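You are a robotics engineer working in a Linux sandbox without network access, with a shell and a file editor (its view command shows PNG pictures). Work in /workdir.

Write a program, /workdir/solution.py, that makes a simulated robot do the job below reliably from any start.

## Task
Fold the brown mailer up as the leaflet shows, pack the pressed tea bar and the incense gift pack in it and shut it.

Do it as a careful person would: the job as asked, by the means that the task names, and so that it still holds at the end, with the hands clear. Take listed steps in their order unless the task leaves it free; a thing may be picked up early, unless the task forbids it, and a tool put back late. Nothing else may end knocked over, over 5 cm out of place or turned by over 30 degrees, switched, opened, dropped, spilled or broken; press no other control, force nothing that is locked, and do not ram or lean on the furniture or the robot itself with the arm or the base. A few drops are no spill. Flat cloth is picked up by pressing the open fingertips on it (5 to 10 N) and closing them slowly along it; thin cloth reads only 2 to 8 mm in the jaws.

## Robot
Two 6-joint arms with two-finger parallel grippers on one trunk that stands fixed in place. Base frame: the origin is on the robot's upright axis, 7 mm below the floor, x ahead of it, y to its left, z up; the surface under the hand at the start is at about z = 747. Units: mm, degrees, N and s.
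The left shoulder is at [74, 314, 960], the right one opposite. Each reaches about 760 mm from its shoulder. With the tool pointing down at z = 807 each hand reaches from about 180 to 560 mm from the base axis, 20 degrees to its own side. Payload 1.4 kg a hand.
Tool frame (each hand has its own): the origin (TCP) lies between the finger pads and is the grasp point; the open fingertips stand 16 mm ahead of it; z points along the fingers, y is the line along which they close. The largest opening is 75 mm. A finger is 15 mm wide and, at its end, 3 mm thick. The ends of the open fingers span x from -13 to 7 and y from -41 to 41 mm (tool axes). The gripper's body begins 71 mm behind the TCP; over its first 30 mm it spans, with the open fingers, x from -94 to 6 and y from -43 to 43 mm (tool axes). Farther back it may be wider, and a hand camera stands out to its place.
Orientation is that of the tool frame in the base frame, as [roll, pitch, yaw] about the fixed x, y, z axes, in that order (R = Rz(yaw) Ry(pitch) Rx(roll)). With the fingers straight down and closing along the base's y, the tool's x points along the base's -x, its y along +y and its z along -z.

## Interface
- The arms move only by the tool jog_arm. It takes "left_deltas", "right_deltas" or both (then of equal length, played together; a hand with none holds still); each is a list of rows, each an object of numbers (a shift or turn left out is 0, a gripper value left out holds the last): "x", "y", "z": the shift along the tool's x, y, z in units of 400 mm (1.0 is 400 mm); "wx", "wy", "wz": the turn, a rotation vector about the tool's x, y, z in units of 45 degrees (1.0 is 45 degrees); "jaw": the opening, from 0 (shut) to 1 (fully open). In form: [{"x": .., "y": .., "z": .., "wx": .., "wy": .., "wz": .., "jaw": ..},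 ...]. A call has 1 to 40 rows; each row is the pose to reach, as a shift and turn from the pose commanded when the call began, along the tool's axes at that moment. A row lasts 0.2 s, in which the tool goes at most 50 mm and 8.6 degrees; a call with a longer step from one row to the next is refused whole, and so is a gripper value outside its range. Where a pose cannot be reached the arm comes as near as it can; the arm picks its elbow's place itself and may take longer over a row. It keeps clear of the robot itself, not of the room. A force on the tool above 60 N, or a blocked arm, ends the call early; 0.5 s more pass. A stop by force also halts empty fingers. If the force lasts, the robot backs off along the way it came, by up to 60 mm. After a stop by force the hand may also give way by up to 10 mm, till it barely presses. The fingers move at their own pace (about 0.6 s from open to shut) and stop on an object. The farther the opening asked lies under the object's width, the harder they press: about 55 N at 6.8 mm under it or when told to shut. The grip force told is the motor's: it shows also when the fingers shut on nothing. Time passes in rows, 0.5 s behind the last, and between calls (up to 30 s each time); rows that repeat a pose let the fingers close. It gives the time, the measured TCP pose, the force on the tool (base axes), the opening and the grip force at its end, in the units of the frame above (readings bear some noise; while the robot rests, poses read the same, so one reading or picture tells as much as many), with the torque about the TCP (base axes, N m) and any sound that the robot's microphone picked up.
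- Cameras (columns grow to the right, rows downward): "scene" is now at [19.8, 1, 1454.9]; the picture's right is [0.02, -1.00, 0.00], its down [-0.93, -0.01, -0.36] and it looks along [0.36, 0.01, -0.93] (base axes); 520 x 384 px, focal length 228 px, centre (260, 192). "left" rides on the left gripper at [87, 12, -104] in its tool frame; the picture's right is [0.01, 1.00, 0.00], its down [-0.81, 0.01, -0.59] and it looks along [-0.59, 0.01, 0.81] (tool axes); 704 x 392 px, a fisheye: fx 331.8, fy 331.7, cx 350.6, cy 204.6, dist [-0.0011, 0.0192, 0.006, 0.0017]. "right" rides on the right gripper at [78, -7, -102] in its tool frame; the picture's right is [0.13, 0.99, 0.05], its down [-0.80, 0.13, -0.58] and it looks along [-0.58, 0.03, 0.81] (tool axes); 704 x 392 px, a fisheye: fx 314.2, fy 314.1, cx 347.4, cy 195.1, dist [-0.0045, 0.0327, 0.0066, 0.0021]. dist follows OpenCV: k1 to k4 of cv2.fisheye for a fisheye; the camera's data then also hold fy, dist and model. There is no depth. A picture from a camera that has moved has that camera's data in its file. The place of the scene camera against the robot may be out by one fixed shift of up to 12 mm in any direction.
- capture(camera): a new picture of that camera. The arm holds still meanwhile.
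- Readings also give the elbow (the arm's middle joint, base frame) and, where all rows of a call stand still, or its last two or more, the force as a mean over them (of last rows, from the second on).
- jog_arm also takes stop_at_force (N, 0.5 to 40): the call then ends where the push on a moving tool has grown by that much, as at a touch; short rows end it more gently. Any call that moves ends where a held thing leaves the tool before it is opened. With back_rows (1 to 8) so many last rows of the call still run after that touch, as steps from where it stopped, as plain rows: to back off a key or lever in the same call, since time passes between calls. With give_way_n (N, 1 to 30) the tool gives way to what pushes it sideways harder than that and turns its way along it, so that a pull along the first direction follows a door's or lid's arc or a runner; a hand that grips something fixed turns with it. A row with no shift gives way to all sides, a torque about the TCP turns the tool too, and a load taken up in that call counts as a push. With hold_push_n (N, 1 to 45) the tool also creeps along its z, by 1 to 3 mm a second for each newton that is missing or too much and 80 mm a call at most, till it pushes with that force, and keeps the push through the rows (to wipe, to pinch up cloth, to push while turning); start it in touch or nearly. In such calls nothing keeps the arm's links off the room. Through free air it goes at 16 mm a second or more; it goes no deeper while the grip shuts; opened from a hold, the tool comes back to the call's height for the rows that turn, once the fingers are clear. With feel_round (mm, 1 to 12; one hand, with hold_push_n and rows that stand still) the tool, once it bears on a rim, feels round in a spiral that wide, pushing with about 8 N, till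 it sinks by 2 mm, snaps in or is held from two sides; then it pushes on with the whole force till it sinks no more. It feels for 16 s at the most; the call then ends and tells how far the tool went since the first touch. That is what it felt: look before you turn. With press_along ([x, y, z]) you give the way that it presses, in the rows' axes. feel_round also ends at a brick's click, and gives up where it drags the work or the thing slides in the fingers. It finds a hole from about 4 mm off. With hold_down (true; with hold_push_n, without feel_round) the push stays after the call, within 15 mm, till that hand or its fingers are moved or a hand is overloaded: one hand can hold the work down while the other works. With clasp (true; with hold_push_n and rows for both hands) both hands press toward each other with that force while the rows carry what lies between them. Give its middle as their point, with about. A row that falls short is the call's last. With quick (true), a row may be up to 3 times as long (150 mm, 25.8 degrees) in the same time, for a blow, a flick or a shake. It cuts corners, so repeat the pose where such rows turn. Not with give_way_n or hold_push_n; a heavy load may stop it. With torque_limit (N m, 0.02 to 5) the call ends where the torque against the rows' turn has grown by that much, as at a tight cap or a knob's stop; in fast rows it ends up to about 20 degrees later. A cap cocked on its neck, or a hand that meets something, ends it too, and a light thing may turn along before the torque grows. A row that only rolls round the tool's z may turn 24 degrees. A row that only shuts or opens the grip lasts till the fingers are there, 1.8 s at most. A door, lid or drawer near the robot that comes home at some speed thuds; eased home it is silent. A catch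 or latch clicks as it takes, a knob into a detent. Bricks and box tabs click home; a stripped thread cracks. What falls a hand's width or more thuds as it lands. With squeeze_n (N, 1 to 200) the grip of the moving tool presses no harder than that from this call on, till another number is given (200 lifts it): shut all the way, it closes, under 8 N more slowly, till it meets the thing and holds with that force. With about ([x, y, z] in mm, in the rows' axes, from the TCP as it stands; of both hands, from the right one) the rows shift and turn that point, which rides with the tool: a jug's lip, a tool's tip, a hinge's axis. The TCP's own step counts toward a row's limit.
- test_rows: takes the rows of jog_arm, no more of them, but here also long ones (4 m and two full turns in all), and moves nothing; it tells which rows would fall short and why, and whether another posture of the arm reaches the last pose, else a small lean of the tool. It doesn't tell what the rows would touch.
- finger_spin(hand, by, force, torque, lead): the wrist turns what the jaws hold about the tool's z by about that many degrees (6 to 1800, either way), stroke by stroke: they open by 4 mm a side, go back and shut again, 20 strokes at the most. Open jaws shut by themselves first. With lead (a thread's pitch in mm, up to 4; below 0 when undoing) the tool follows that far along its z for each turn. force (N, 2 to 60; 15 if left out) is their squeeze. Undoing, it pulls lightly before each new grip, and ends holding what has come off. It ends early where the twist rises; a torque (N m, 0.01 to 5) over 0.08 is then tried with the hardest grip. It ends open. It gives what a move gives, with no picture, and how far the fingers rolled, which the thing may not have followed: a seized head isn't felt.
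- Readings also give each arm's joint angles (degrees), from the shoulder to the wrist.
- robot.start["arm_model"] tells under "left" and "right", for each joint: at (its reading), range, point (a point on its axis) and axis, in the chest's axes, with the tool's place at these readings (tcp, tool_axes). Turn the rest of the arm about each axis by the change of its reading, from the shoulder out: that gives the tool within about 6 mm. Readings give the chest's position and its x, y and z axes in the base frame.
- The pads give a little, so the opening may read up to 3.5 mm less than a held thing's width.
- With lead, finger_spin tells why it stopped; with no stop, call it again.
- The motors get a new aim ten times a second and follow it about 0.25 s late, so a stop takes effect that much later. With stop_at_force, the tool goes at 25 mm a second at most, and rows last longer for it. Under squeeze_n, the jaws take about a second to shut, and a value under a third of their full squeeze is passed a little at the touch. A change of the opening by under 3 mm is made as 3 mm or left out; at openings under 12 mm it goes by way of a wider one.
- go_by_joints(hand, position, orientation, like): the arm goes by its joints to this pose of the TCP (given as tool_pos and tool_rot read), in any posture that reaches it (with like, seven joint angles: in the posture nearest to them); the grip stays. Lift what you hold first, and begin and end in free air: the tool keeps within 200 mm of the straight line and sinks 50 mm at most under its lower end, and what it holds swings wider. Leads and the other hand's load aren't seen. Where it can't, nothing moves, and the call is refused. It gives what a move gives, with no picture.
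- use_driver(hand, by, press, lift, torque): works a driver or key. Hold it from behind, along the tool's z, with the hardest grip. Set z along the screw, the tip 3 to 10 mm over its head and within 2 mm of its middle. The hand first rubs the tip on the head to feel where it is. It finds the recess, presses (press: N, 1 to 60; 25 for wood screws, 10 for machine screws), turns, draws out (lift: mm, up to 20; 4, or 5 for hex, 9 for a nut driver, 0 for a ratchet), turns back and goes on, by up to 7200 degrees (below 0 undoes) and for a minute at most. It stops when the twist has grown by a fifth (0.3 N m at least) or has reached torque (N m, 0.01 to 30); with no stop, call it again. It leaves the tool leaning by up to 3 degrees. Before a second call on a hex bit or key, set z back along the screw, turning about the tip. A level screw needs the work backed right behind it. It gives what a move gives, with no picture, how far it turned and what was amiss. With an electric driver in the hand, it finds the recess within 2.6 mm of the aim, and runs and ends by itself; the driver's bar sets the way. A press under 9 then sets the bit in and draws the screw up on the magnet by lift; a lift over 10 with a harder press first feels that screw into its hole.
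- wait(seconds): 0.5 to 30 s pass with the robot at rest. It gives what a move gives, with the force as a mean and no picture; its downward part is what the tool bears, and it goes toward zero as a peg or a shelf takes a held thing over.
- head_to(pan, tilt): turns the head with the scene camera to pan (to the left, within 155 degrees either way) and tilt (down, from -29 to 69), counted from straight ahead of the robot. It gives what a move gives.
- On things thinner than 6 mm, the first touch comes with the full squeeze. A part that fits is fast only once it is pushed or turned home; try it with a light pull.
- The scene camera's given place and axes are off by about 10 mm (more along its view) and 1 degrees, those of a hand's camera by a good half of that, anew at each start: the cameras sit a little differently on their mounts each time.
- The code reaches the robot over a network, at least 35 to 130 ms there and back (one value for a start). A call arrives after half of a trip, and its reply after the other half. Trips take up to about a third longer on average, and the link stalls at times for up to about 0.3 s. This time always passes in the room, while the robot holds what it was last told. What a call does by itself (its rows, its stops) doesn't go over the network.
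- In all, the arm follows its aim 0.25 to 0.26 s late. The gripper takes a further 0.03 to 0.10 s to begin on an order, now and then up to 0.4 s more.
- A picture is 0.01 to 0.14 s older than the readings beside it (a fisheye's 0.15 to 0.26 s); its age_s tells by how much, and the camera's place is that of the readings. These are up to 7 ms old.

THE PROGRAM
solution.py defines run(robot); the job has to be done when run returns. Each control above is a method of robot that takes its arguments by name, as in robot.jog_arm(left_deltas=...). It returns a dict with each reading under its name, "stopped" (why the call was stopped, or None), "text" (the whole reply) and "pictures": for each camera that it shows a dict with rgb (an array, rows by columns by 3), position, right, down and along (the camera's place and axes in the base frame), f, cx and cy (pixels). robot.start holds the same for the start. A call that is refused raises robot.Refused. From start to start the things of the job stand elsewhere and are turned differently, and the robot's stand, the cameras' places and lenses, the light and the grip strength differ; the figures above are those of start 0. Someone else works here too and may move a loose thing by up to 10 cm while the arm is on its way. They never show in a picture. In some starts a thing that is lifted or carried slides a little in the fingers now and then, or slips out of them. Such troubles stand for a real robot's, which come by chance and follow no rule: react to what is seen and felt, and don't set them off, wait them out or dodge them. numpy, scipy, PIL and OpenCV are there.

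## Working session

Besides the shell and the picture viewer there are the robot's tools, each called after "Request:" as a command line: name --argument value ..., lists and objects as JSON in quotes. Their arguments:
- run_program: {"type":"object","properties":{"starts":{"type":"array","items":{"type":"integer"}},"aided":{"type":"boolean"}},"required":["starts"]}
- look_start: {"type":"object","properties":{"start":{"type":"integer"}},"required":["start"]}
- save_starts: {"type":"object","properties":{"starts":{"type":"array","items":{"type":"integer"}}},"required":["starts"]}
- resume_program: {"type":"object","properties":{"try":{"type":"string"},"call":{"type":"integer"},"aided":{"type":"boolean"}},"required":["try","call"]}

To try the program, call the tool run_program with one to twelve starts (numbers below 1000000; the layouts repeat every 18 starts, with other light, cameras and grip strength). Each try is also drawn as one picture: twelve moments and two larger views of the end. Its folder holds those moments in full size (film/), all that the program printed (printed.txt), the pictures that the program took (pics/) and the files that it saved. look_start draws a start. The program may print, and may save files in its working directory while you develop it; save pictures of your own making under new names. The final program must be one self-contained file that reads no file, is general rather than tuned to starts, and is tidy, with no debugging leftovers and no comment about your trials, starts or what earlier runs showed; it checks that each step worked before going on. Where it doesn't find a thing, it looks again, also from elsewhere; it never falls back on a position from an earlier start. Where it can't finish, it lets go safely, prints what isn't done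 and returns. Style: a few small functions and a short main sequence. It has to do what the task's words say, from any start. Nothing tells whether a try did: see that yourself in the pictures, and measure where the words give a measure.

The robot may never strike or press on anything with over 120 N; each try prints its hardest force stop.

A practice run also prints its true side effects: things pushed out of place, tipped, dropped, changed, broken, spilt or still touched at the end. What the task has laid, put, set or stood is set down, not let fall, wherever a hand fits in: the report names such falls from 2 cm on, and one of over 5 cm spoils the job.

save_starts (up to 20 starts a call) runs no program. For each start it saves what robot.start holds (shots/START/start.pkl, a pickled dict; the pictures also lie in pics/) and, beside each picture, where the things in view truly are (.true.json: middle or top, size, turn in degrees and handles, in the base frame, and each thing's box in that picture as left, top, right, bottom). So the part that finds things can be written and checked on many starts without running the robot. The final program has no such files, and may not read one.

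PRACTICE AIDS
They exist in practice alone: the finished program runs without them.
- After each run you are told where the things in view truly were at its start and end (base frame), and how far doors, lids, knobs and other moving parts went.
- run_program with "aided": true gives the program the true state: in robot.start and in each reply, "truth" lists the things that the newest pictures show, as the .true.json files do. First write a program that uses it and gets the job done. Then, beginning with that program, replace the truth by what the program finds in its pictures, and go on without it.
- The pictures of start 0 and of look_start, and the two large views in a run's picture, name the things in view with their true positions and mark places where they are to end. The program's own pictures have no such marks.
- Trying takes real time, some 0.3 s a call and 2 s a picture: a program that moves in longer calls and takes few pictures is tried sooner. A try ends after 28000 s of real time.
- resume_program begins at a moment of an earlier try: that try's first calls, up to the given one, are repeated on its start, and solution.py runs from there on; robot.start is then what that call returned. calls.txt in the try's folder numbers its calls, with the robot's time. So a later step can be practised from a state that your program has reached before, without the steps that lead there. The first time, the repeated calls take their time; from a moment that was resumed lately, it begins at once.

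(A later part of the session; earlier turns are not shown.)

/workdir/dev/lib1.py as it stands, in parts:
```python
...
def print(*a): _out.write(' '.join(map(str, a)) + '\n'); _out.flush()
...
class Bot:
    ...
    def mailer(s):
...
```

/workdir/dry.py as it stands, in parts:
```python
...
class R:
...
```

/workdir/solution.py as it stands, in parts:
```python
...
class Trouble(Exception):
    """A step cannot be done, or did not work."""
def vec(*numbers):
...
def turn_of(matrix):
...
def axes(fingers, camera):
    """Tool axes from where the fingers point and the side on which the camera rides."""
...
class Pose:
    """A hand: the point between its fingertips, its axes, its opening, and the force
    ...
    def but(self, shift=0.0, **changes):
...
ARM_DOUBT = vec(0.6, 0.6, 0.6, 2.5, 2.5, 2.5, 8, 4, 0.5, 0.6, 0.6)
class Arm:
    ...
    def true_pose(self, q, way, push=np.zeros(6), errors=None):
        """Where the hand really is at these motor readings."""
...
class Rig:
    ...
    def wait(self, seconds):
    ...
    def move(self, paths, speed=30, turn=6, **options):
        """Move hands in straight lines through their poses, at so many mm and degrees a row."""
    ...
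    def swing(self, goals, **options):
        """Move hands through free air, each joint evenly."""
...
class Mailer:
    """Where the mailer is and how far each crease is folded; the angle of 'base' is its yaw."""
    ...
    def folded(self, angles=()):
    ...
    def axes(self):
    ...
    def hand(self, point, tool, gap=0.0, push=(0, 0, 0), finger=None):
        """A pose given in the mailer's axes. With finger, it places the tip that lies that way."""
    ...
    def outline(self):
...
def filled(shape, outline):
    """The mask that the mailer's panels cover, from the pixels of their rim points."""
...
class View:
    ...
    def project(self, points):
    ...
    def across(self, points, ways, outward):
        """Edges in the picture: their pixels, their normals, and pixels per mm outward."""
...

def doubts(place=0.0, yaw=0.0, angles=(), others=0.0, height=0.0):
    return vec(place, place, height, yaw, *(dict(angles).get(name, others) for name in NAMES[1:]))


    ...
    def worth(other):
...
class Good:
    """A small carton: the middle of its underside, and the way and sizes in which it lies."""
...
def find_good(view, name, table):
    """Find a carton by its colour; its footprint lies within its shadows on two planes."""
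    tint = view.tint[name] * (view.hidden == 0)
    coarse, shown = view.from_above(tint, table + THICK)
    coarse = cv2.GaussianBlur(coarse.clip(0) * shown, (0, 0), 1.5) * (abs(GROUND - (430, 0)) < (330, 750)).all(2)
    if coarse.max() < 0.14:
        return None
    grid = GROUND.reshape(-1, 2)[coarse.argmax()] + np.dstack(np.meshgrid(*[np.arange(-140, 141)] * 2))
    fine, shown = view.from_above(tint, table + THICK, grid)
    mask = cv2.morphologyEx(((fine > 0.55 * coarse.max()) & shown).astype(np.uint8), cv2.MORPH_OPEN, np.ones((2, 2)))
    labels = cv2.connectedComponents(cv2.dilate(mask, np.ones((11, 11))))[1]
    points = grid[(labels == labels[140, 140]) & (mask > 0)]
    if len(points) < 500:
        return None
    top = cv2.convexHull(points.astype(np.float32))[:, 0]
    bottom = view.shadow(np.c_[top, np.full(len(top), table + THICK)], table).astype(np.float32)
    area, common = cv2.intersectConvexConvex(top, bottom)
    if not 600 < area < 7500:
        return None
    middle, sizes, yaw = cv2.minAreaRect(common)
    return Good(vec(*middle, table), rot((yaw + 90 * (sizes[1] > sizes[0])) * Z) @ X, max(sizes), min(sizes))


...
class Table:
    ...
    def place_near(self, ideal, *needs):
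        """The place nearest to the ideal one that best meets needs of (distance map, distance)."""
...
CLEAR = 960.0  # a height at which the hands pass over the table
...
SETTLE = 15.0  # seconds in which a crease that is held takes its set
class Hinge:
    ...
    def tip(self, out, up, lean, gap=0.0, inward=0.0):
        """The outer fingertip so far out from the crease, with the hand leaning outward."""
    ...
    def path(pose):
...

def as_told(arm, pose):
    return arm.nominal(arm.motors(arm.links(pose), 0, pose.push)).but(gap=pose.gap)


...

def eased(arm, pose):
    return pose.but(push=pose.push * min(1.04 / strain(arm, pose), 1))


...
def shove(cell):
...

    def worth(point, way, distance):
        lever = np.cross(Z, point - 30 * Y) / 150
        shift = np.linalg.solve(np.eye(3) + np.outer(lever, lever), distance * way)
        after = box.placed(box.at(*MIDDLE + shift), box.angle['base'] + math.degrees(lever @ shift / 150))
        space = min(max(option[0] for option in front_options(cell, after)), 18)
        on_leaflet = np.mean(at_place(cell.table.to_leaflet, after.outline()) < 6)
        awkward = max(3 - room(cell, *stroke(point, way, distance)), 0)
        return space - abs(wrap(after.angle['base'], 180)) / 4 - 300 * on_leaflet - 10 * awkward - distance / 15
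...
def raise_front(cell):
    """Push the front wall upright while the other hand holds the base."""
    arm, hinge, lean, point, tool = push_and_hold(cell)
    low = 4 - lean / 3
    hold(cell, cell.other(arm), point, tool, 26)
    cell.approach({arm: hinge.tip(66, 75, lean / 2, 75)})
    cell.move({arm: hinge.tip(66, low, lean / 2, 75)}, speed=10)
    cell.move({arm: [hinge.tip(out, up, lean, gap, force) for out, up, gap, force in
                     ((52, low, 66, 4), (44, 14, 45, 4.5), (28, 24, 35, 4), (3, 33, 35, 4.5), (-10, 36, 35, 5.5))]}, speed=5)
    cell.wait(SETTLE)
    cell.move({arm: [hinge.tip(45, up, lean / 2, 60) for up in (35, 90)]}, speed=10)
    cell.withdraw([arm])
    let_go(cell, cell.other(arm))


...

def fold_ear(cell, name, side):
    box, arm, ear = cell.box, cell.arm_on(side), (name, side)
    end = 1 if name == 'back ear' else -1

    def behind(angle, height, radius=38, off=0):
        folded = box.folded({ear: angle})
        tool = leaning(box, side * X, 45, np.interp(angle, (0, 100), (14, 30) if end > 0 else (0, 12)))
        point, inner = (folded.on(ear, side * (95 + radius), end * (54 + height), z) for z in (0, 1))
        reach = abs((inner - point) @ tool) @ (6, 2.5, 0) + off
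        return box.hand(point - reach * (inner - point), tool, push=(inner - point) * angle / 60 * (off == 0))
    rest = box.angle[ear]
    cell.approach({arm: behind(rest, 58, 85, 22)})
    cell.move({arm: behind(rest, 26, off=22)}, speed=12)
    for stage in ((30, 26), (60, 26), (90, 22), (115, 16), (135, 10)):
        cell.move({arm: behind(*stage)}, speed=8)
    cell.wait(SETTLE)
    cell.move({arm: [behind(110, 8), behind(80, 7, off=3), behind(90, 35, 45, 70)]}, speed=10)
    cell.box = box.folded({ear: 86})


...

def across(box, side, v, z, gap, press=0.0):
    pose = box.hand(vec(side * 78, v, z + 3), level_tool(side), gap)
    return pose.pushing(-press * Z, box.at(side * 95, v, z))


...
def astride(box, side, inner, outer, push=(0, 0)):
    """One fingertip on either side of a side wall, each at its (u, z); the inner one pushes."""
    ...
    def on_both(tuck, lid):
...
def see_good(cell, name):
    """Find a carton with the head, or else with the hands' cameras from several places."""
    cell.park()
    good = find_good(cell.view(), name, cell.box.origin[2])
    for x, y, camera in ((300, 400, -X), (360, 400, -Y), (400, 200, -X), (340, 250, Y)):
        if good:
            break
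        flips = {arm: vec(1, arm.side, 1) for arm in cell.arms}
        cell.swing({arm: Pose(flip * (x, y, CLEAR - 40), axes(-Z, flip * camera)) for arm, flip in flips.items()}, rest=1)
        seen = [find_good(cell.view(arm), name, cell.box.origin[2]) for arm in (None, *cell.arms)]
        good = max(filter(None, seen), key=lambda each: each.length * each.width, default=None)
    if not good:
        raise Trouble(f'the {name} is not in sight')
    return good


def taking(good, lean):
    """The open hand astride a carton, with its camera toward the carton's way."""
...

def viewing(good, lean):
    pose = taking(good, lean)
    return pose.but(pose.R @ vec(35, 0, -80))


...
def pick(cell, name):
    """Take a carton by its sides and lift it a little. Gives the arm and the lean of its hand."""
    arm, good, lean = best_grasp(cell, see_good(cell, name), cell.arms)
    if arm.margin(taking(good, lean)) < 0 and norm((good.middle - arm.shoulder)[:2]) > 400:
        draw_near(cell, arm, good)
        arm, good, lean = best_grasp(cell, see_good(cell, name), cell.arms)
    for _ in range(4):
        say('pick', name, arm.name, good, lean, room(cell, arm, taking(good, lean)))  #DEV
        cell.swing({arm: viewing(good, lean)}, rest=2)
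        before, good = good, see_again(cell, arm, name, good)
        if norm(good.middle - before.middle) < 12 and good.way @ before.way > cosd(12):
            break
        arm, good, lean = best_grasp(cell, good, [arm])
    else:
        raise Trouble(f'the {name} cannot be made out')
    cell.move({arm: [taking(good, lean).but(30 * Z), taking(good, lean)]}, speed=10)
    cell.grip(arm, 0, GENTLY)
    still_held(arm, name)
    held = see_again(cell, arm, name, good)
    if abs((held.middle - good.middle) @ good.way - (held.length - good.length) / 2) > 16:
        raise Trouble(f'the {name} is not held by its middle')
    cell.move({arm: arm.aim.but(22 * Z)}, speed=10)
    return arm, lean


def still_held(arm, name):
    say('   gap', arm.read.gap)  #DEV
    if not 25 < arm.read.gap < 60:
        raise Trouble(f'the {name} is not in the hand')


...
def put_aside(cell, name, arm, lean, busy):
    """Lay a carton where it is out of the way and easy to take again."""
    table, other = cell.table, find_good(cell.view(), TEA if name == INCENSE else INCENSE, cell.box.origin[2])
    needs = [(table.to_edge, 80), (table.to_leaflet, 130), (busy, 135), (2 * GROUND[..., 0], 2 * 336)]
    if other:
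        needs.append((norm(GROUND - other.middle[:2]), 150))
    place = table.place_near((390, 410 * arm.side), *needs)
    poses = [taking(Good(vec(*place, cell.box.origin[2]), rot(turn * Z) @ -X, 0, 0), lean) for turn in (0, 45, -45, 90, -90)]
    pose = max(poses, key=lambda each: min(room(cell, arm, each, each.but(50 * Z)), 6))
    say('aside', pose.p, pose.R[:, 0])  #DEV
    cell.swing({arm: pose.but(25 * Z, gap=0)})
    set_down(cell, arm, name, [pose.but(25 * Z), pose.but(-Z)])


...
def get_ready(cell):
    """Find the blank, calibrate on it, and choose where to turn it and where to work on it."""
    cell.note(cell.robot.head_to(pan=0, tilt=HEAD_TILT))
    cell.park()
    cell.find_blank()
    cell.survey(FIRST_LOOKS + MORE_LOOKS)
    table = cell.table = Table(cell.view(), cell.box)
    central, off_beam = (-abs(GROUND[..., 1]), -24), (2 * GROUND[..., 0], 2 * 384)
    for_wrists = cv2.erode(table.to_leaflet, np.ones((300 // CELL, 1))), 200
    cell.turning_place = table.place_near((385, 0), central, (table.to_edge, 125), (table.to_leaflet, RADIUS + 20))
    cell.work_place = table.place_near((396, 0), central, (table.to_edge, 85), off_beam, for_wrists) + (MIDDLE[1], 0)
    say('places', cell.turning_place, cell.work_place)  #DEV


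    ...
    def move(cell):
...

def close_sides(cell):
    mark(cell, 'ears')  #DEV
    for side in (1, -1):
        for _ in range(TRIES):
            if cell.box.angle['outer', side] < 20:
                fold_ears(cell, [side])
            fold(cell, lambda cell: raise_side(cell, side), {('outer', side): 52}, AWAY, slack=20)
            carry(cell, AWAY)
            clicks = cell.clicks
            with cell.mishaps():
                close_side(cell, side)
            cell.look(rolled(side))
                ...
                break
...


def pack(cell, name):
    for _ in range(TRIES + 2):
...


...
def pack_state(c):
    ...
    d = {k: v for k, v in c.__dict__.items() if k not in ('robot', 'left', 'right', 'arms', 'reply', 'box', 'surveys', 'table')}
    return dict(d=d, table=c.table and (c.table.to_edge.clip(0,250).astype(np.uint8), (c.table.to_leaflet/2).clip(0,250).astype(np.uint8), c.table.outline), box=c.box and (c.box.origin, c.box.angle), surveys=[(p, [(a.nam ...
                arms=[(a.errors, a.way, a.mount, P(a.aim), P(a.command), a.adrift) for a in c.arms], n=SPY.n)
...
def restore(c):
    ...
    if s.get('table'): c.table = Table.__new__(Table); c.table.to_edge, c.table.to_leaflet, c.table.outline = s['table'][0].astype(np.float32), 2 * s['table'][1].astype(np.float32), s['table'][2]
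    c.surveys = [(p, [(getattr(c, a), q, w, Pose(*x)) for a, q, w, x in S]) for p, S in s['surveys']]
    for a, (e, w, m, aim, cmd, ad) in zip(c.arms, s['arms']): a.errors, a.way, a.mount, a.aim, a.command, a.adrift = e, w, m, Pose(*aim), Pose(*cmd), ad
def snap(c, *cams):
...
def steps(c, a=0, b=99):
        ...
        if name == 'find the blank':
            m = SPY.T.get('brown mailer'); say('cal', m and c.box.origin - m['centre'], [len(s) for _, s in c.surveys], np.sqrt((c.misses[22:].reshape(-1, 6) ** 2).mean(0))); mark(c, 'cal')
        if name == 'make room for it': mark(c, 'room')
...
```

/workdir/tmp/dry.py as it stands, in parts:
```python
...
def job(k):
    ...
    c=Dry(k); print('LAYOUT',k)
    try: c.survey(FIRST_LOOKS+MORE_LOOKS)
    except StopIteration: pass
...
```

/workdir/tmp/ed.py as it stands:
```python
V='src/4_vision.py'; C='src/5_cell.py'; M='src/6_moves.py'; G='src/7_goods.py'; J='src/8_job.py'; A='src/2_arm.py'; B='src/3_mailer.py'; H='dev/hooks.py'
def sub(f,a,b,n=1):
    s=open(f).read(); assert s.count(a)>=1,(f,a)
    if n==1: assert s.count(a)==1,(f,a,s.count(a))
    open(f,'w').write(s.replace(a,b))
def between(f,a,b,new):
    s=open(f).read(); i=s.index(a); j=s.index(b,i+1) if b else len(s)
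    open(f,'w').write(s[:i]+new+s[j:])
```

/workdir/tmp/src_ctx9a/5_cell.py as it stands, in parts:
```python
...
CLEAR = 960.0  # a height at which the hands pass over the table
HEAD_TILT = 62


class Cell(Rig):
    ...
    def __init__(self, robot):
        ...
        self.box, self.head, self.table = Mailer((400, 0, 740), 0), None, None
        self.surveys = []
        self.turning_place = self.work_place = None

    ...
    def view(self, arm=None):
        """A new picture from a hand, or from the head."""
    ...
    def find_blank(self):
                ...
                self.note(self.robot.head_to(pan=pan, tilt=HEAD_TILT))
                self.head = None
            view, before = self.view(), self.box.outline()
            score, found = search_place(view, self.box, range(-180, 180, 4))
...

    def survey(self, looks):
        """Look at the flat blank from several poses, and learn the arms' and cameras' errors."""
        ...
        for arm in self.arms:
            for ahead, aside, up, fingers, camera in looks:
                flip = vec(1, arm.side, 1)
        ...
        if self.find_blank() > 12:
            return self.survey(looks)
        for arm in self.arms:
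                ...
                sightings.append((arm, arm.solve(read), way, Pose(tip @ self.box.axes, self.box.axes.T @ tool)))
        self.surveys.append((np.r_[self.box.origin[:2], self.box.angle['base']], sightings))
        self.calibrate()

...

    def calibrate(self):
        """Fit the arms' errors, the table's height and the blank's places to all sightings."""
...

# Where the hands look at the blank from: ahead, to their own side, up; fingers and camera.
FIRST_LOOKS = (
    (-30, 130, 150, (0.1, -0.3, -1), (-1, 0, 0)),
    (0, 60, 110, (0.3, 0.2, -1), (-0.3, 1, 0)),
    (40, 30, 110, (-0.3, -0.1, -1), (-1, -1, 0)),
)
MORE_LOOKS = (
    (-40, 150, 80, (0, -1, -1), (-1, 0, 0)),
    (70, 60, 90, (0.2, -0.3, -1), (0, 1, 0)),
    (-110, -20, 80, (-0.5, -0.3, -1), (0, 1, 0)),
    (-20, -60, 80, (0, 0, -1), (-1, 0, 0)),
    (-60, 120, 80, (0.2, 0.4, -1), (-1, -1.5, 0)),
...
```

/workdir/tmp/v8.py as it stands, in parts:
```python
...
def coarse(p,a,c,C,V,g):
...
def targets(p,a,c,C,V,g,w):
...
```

```bash
cd /workdir && cp -r src tmp/src_ctx9b && cat > tmp/e1.py <<'E'
import sys; sys.path.insert(0,'tmp')
from ed import *
sub(V,"    mask = cv2.morphologyEx(((fine > 0.55 * coarse.max()) & shown).astype(np.uint8), cv2.MORPH_OPEN, np.ones((2, 2)))",
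      "    mask = cv2.morphologyEx(np.uint8((fine > 0.45 * coarse.max()) & shown), cv2.MORPH_OPEN, np.ones((2, 2)))")
sub(G,"    if abs((held.middle - good.middle) @ good.way - (held.length - good.length) / 2) > 16:",
      "    if abs((held.middle - good.middle) @ good.way) > 14 + max(good.length - held.length, 0) / 2:")
sub(G,"if not 25 < arm.read.gap < 60","if not 13 < arm.read.gap < 60")
sub(C,"        self.surveys = []\n","")
sub(C,"def survey(self, looks):","def survey(self):")
sub(C,"for ahead, aside, up, fingers, camera in looks:","for ahead, aside, up, fingers, camera in SURVEY:")
sub(C,"return self.survey(looks)","return self.survey()")
sub(C,"""        self.surveys.append((np.r_[self.box.origin[:2], self.box.angle['base']], sightings))
        self.calibrate()""","        self.calibrate(sightings)")
between(C,"    def calibrate(self):","        self.head = None\n        view = self.view()",'''    def calibrate(self, sightings):
        """Fit the arms' errors and the blank's place to the sightings, and the head's camera to the blank."""
        def unpack(unknowns):
            errors = dict(zip(self.arms, unknowns[4:].reshape(2, -1) * ARM_DOUBT))
            return Mailer(unknowns[:3], unknowns[3]), errors

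        def misses(unknowns):
            (blank, errors), result = unpack(unknowns), [unknowns[4:]]
            for arm, q, way, seen in sightings:
                pose, seen = arm.true_pose(q, way, errors=errors[arm]), blank.hand(seen.p, seen.R)
                result += [(pose.p - seen.p + 25 * (pose.R - seen.R)[:, 2]) / vec(1.6, 1.6, 0.8),
                           turn_of(pose.R @ seen.R.T) / 0.35]
            return np.concatenate(result)
        start = np.r_[self.box.origin, self.box.angle['base'], np.zeros(2 * len(ARM_DOUBT))]
        unknowns = least_squares(misses, start, loss='soft_l1', f_scale=2.5, x_scale='jac', max_nfev=12).x
        self.misses = misses(unknowns)  #DEV
        self.box, errors = unpack(unknowns)
        for arm in self.arms:
            arm.errors = errors[arm]
            arm.aim = arm.pose.but(gap=arm.aim.gap)
''')
s=open(C).read(); i=s.index("# Where the hands look at the blank from"); blk=s[i:]; s=s[:i]
blk=blk.replace("FIRST_LOOKS","SURVEY").replace(")\nMORE_LOOKS = (\n","").rstrip()+"\n"
s=s.replace("HEAD_TILT = 62\n","HEAD_TILT = 62\n"+blk); open(C,'w').write(s.rstrip()+"\n")
sub(J,"cell.survey(FIRST_LOOKS + MORE_LOOKS)","cell.survey()")
sub('tmp/dry.py',"c.survey(FIRST_LOOKS+MORE_LOOKS)","c.survey()")
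sub(H," surveys=[(p, [(a.name, q, w, P(s)) for a, q, w, s in S]) for p, S in c.surveys],","")
sub(H,"    c.surveys = [(p, [(getattr(c, a), q, w, Pose(*x)) for a, q, w, x in S]) for p, S in s['surveys']]\n","")
sub(H,"[len(s) for _, s in c.surveys]","(len(c.misses) - 22) // 6")
E
python3 tmp/e1.py; ./mk final; awk 'length>118{print FNR": "$0}' solution.py; python3 -m pyflakes solution.py 2>&1 | head; sed -n 1,22p src/5_cell.py; grep -h "^cal" runs/070_*/out.txt runs/069_*/out.txt
```

```text
744:     inside = cv2.erode(filled(view.card.shape, view.project(mailer.outline())), np.ones((1 + 2 * round(6 / scale),) * 2))
1283:         stages = (-18, 60, 0), (-18, 0, 0), (-15, 0, 5), (distance - 5, 0, 5), (distance - 8, 2, 0), (distance - 8, 80, 0)
1284:         return arm, *(box.hand(point + on * way + up * Z, tool, push=force * (way / 2 - Z)) for on, up, force in stages)
1347:                      ((52, low, 66, 4), (44, 14, 45, 4.5), (28, 24, 35, 4), (3, 33, 35, 4.5), (-10, 36, 35, 5.5))]}, speed=5)
1444:         front, back = (folded.on((ear, side), side * 133, v) for ear, v in (('front ear', -102.4), ('back ear', 102.4)))
1545:     cell.move({arm: [astride(box, side, (u, z), (u + 42, z)) for u, z in ((75, 35), (75, 115), (160, 115))]}, speed=10)
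1624:         swing = [on_both(108, angle) for angle in np.linspace(upright + 18, 50, 4)] + [on_both(113, 56), on_both(113, 67)]
1647:         cell.swing({arm: Pose(flip * (x, y, CLEAR - 40), axes(-Z, flip * camera)) for arm, flip in flips.items()}, rest=1)
1688:     cell.move({arm: [pose.but(by * inward + up * Z) for by, up in ((-56, 35), (-56, 0), (50, 0), (42, 60))]}, speed=10)
1737:     poses = [taking(Good(vec(*place, cell.box.origin[2]), rot(turn * Z) @ -X, 0, 0), lean) for turn in (0, 45, -45, 90, -90)]
python3.13: No module named pyflakes
# ---------------------------------------------------------------- seeing and calibrating

CLEAR = 960.0  # a height at which the hands pass over the table
HEAD_TILT = 62
# Where the hands look at the blank from: ahead, to their own side, up; fingers and camera.
SURVEY = (
    (-30, 130, 150, (0.1, -0.3, -1), (-1, 0, 0)),
    (0, 60, 110, (0.3, 0.2, -1), (-0.3, 1, 0)),
    (40, 30, 110, (-0.3, -0.1, -1), (-1, -1, 0)),
    (-40, 150, 80, (0, -1, -1), (-1, 0, 0)),
    (70, 60, 90, (0.2, -0.3, -1), (0, 1, 0)),
    (-110, -20, 80, (-0.5, -0.3, -1), (0, 1, 0)),
    (-20, -60, 80, (0, 0, -1), (-1, 0, 0)),
    (-60, 120, 80, (0.2, 0.4, -1), (-1, -1.5, 0)),
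)


class Cell(Rig):
    """The robot with what it knows of the table and the mailer."""

    def __init__(self, robot):
        super().__init__(robot)
cal [ 0.5  0.7 -2.7] [16] [0.4 0.7 0.5 0.8 0.6 0.4]
cal [2.9 1.4 2.7] [14] [0.8 0.6 0.8 1.  1.1 0.7]
cal [-0.   4.3  1. ] [14] [0.4 0.4 0.8 1.  0.6 0.4]
cal [-6.  -0.4 -4.7] [16] [0.6 0.7 0.9 0.6 0.5 0.7]
cal [ 3.9 -2.  -0.5] [14] [0.4 0.5 1.  1.  0.7 0.5]
cal [ 2.6 -3.8 -2.2] [14] [0.4 0.6 0.7 1.2 0.4 0.5]
cal [ 5.9 -2.2 -4.6] [14] [0.5 0.6 0.8 0.6 0.7 0.4]
cal [-5.3  0.7 -1.7] [16] [0.4 0.6 0.8 0.7 0.6 0.4]
cal [ 9.4 -0.3 -6.6] [16] [0.5 0.6 1.  0.8 0.6 0.7]
cal [-2.6 -3.2 -0.3] [16] [0.6 0.4 0.9 0.7 0.6 0.4]
cal [-3.  -0.7  2.9] [14] [0.8 0.4 0.6 1.1 0.8 0.4]
cal [-9.4  0.  -2.7] [16] [0.3 0.7 0.5 0.9 0.6 0.6]
cal [-1.5 -0.6  2.1] [12] [0.5 0.6 0.9 1.5 0.8 0.6]
cal [-1.7 -0.7  3.4] [14] [0.8 0.5 0.4 1.1 0.8 0.3]
cal [-8.8 -0.2 -4.2] [16] [0.4 0.7 0.6 0.9 0.7 0.7]
cal [-1.7 -0.7  0.8] [12] [0.3 0.6 0.5 1.2 0.7 0.5]
```

```bash
cd /workdir && cat > tmp/e1.py <<'E'
import sys; sys.path.insert(0,'tmp')
from ed import *
sub(V,"    inside = cv2.erode(filled(view.card.shape, view.project(mailer.outline())), np.ones((1 + 2 * round(6 / scale),) * 2))",
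"    margin = np.ones((1 + 2 * round(6 / scale),) * 2)\n    inside = cv2.erode(filled(view.card.shape, view.project(mailer.outline())), margin)")
between(M,"        stages = (-18, 60, 0), (-18, 0, 0)","\n    def worth(point, way, distance)",
'''        stages = ((-18, 60, 0), (-18, 0, 0), (-15, 0, 5),
                  (distance - 5, 0, 5), (distance - 8, 2, 0), (distance - 8, 80, 0))
        return arm, *(box.hand(point + on * way + up * Z, tool, push=force * (way / 2 - Z))
                      for on, up, force in stages)
''')
between(M,"    cell.move({arm: [hinge.tip(out, up, lean, gap, force) for out, up, gap, force in","    cell.wait(SETTLE)\n    cell.move({arm: [hinge.tip(45",
'''    stages = (52, low, 66, 4), (44, 14, 45, 4.5), (28, 24, 35, 4), (3, 33, 35, 4.5), (-10, 36, 35, 5.5)
    cell.move({arm: [hinge.tip(out, up, lean, gap, force) for out, up, gap, force in stages]}, speed=5)
''')
sub(M,"        front, back = (folded.on((ear, side), side * 133, v) for ear, v in (('front ear', -102.4), ('back ear', 102.4)))",
"        front = folded.on(('front ear', side), side * 133, -102.4)\n        back = folded.on(('back ear', side), side * 133, 102.4)")
sub(M,"    cell.move({arm: [astride(box, side, (u, z), (u + 42, z)) for u, z in ((75, 35), (75, 115), (160, 115))]}, speed=10)",
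"    way_out = (75, 35), (75, 115), (160, 115)\n    cell.move({arm: [astride(box, side, (u, z), (u + 42, z)) for u, z in way_out]}, speed=10)")
sub(M,"np.linspace(upright + 18, 50, 4)] + [on_both(113, 56), on_both(113, 67)]","np.linspace(upright + 18, 50, 4)]\n        swing += [on_both(113, 56), on_both(113, 67)]")
sub(G,"""        flips = {arm: vec(1, arm.side, 1) for arm in cell.arms}
        cell.swing({arm: Pose(flip * (x, y, CLEAR - 40), axes(-Z, flip * camera)) for arm, flip in flips.items()}, rest=1)
""","""        cell.swing({arm: Pose(vec(x, y * arm.side, CLEAR - 40), axes(-Z, camera * (1, arm.side, 1)))
                    for arm in cell.arms}, rest=1)
""")
sub(G,"    cell.move({arm: [pose.but(by * inward + up * Z) for by, up in ((-56, 35), (-56, 0), (50, 0), (42, 60))]}, speed=10)",
"    stroke = (-56, 35), (-56, 0), (50, 0), (42, 60)\n    cell.move({arm: [pose.but(by * inward + up * Z) for by, up in stroke]}, speed=10)")
sub(G,"    place = table.place_near((390, 410 * arm.side), *needs)\n    poses = [taking(Good(vec(*place, cell.box.origin[2]), rot","    place = vec(*table.place_near((390, 410 * arm.side), *needs), cell.box.origin[2])\n    poses = [taking(Good(place, rot")
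# docstrings
for f,head,doc in (
 (M,"def as_told(arm, pose):","The pose that is commanded in order to push so."),
 (M,"def eased(arm, pose):","The pose with no harder a push than the arm can give."),
 (M,"def fold_ear(cell, name, side):","Push an ear far round with shut fingertips, so that it springs back to square."),
 (M,"def across(box, side, v, z, gap, press=0.0):","Both fingers lying across the top of one side of the tray."),
 (G,"def viewing(good, lean):","The hand drawn back from a carton, so that its camera sees all of it."),
 (J,"def pack(cell, name):","Lay a carton in the tray, until it is seen there."),
 (J,"def close_sides(cell):","Roll both side walls in, until their tabs are heard to click and they are seen to stand."),
 (V,"def doubts(place=0.0, yaw=0.0, angles=(), others=0.0, height=0.0):","How far the mailer's place and angles may be off, in the order of the fit's unknowns."),
 ): sub(f,head+"\n",head+'\n    """'+doc+'"""\n')
sub(C,"        self.calibrate(sightings)","""        if any(sum(arm is seer for seer, *_ in sightings) < 2 for arm in self.arms):
            raise Trouble('the hands cannot make the blank out')
        self.calibrate(sightings)""")
E
python3 tmp/e1.py; ./mk final; awk 'length>118{print FNR": "$0}' solution.py; python3 - <<'E'
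import ast,re
s=open('/workdir/solution.py').read(); t=ast.parse(s)
for n in ast.walk(t):
    if isinstance(n,(ast.FunctionDef,ast.ClassDef)) and len(re.findall(r'\b'+n.name+r'\b',s))<2: print('unused',n.name)
for n in t.body:
    if isinstance(n,ast.Assign):
        for x in ast.walk(n.targets[0]):
            if isinstance(x,ast.Name) and len(re.findall(r'\b'+x.id+r'\b',s))<2: print('unused',x.id)
for f in ast.walk(t):
    if isinstance(f,ast.FunctionDef):
        st={x.id for x in ast.walk(f) if isinstance(x,ast.Name) and isinstance(x.ctx,ast.Store)}|{a.arg for a in f.args.args}; ld={x.id for x in ast.walk(f) if isinstance(x,ast.Name) and isinstance(x.ctx,ast.Load)}
        if st-ld-{'_','self'}: print(f.name,st-ld-{'_','self'})
print(re.findall(r'\n\n\n\n+.*',s), re.findall(r'\b(say|snap|mark|SPY)\(',s), len(s.splitlines()))
E
grep -n -B3 "^# -----" solution.py | head -60; ./mk full; STOP=9 ./dd "range(0,18,4)" "range(1,18,4)"
```

```text
unused run
[] [] 1941
14-from scipy.optimize import least_squares
15-from scipy.spatial.transform import Rotation
16-
17:# ---------------------------------------------------------------- geometry
--
98-                             norm(turn_of(self.R.T @ other.R)) / turn, 1))
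99-
100-
101:# ---------------------------------------------------------------- arms
--
338-        arm.aim = arm.pose.but(gap=arm.aim.gap)
339-
340-
341:# ---------------------------------------------------------------- the mailer
--
487-        return points, np.einsum('nij,nj->ni', turns, RIM_WAY), turns[:, :, 2], motion
488-
489-
490:# ---------------------------------------------------------------- pictures
--
856-    return eye + change[:3], turn @ rot(change[3:])
857-
858-
859:# ---------------------------------------------------------------- seeing and calibrating
--
1086-        self.head = view.eye, view.axes, view.tones
1087-
1088-
1089:# ---------------------------------------------------------------- handling card
--
1644-    let_go(cell, cell.left)
1645-
1646-
1647:# ---------------------------------------------------------------- handling the cartons
--
1775-    cell.move({arm: arm.aim.but(box.axes @ vec(-200 * arm.side, -20, 20))})
1776-
1777-
1778:# ---------------------------------------------------------------- the job
LAYOUT 0
    shove right [190. -51.   0.] [0. 1. 0.] 65 -16.88172407846718
    shove right [190. -51.   0.] [0. 1. 0.] 35 -18.77767295537556
   blank leaflet:-2(r[ 406 -217  897] f0 swing)
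LAYOUT 4
LAYOUT 8
LAYOUT 12
   look/look/withdraw margin:-2(r[ 516 -462  839] f0 move)
   raise_front margin:-3(r[ 516 -461  826] f0 swing)
   raise_front/withdraw margin:-2(r[ 516 -462  839] f0 move)
LAYOUT 16
LAYOUT 1
   blank leaflet:-2(r[ 411 -299  891] f0 swing)
LAYOUT 5
LAYOUT 9
LAYOUT 13
   blank leaflet:2(r[ 450 -222  892] f0 swing)
LAYOUT 17
```

```bash
cd /workdir && ./mk final && cp solution.py tmp/final_1.py && rm -rf tmp/src_ctx9c && cp -r src tmp/src_ctx9c
```

```text
(no output)
```

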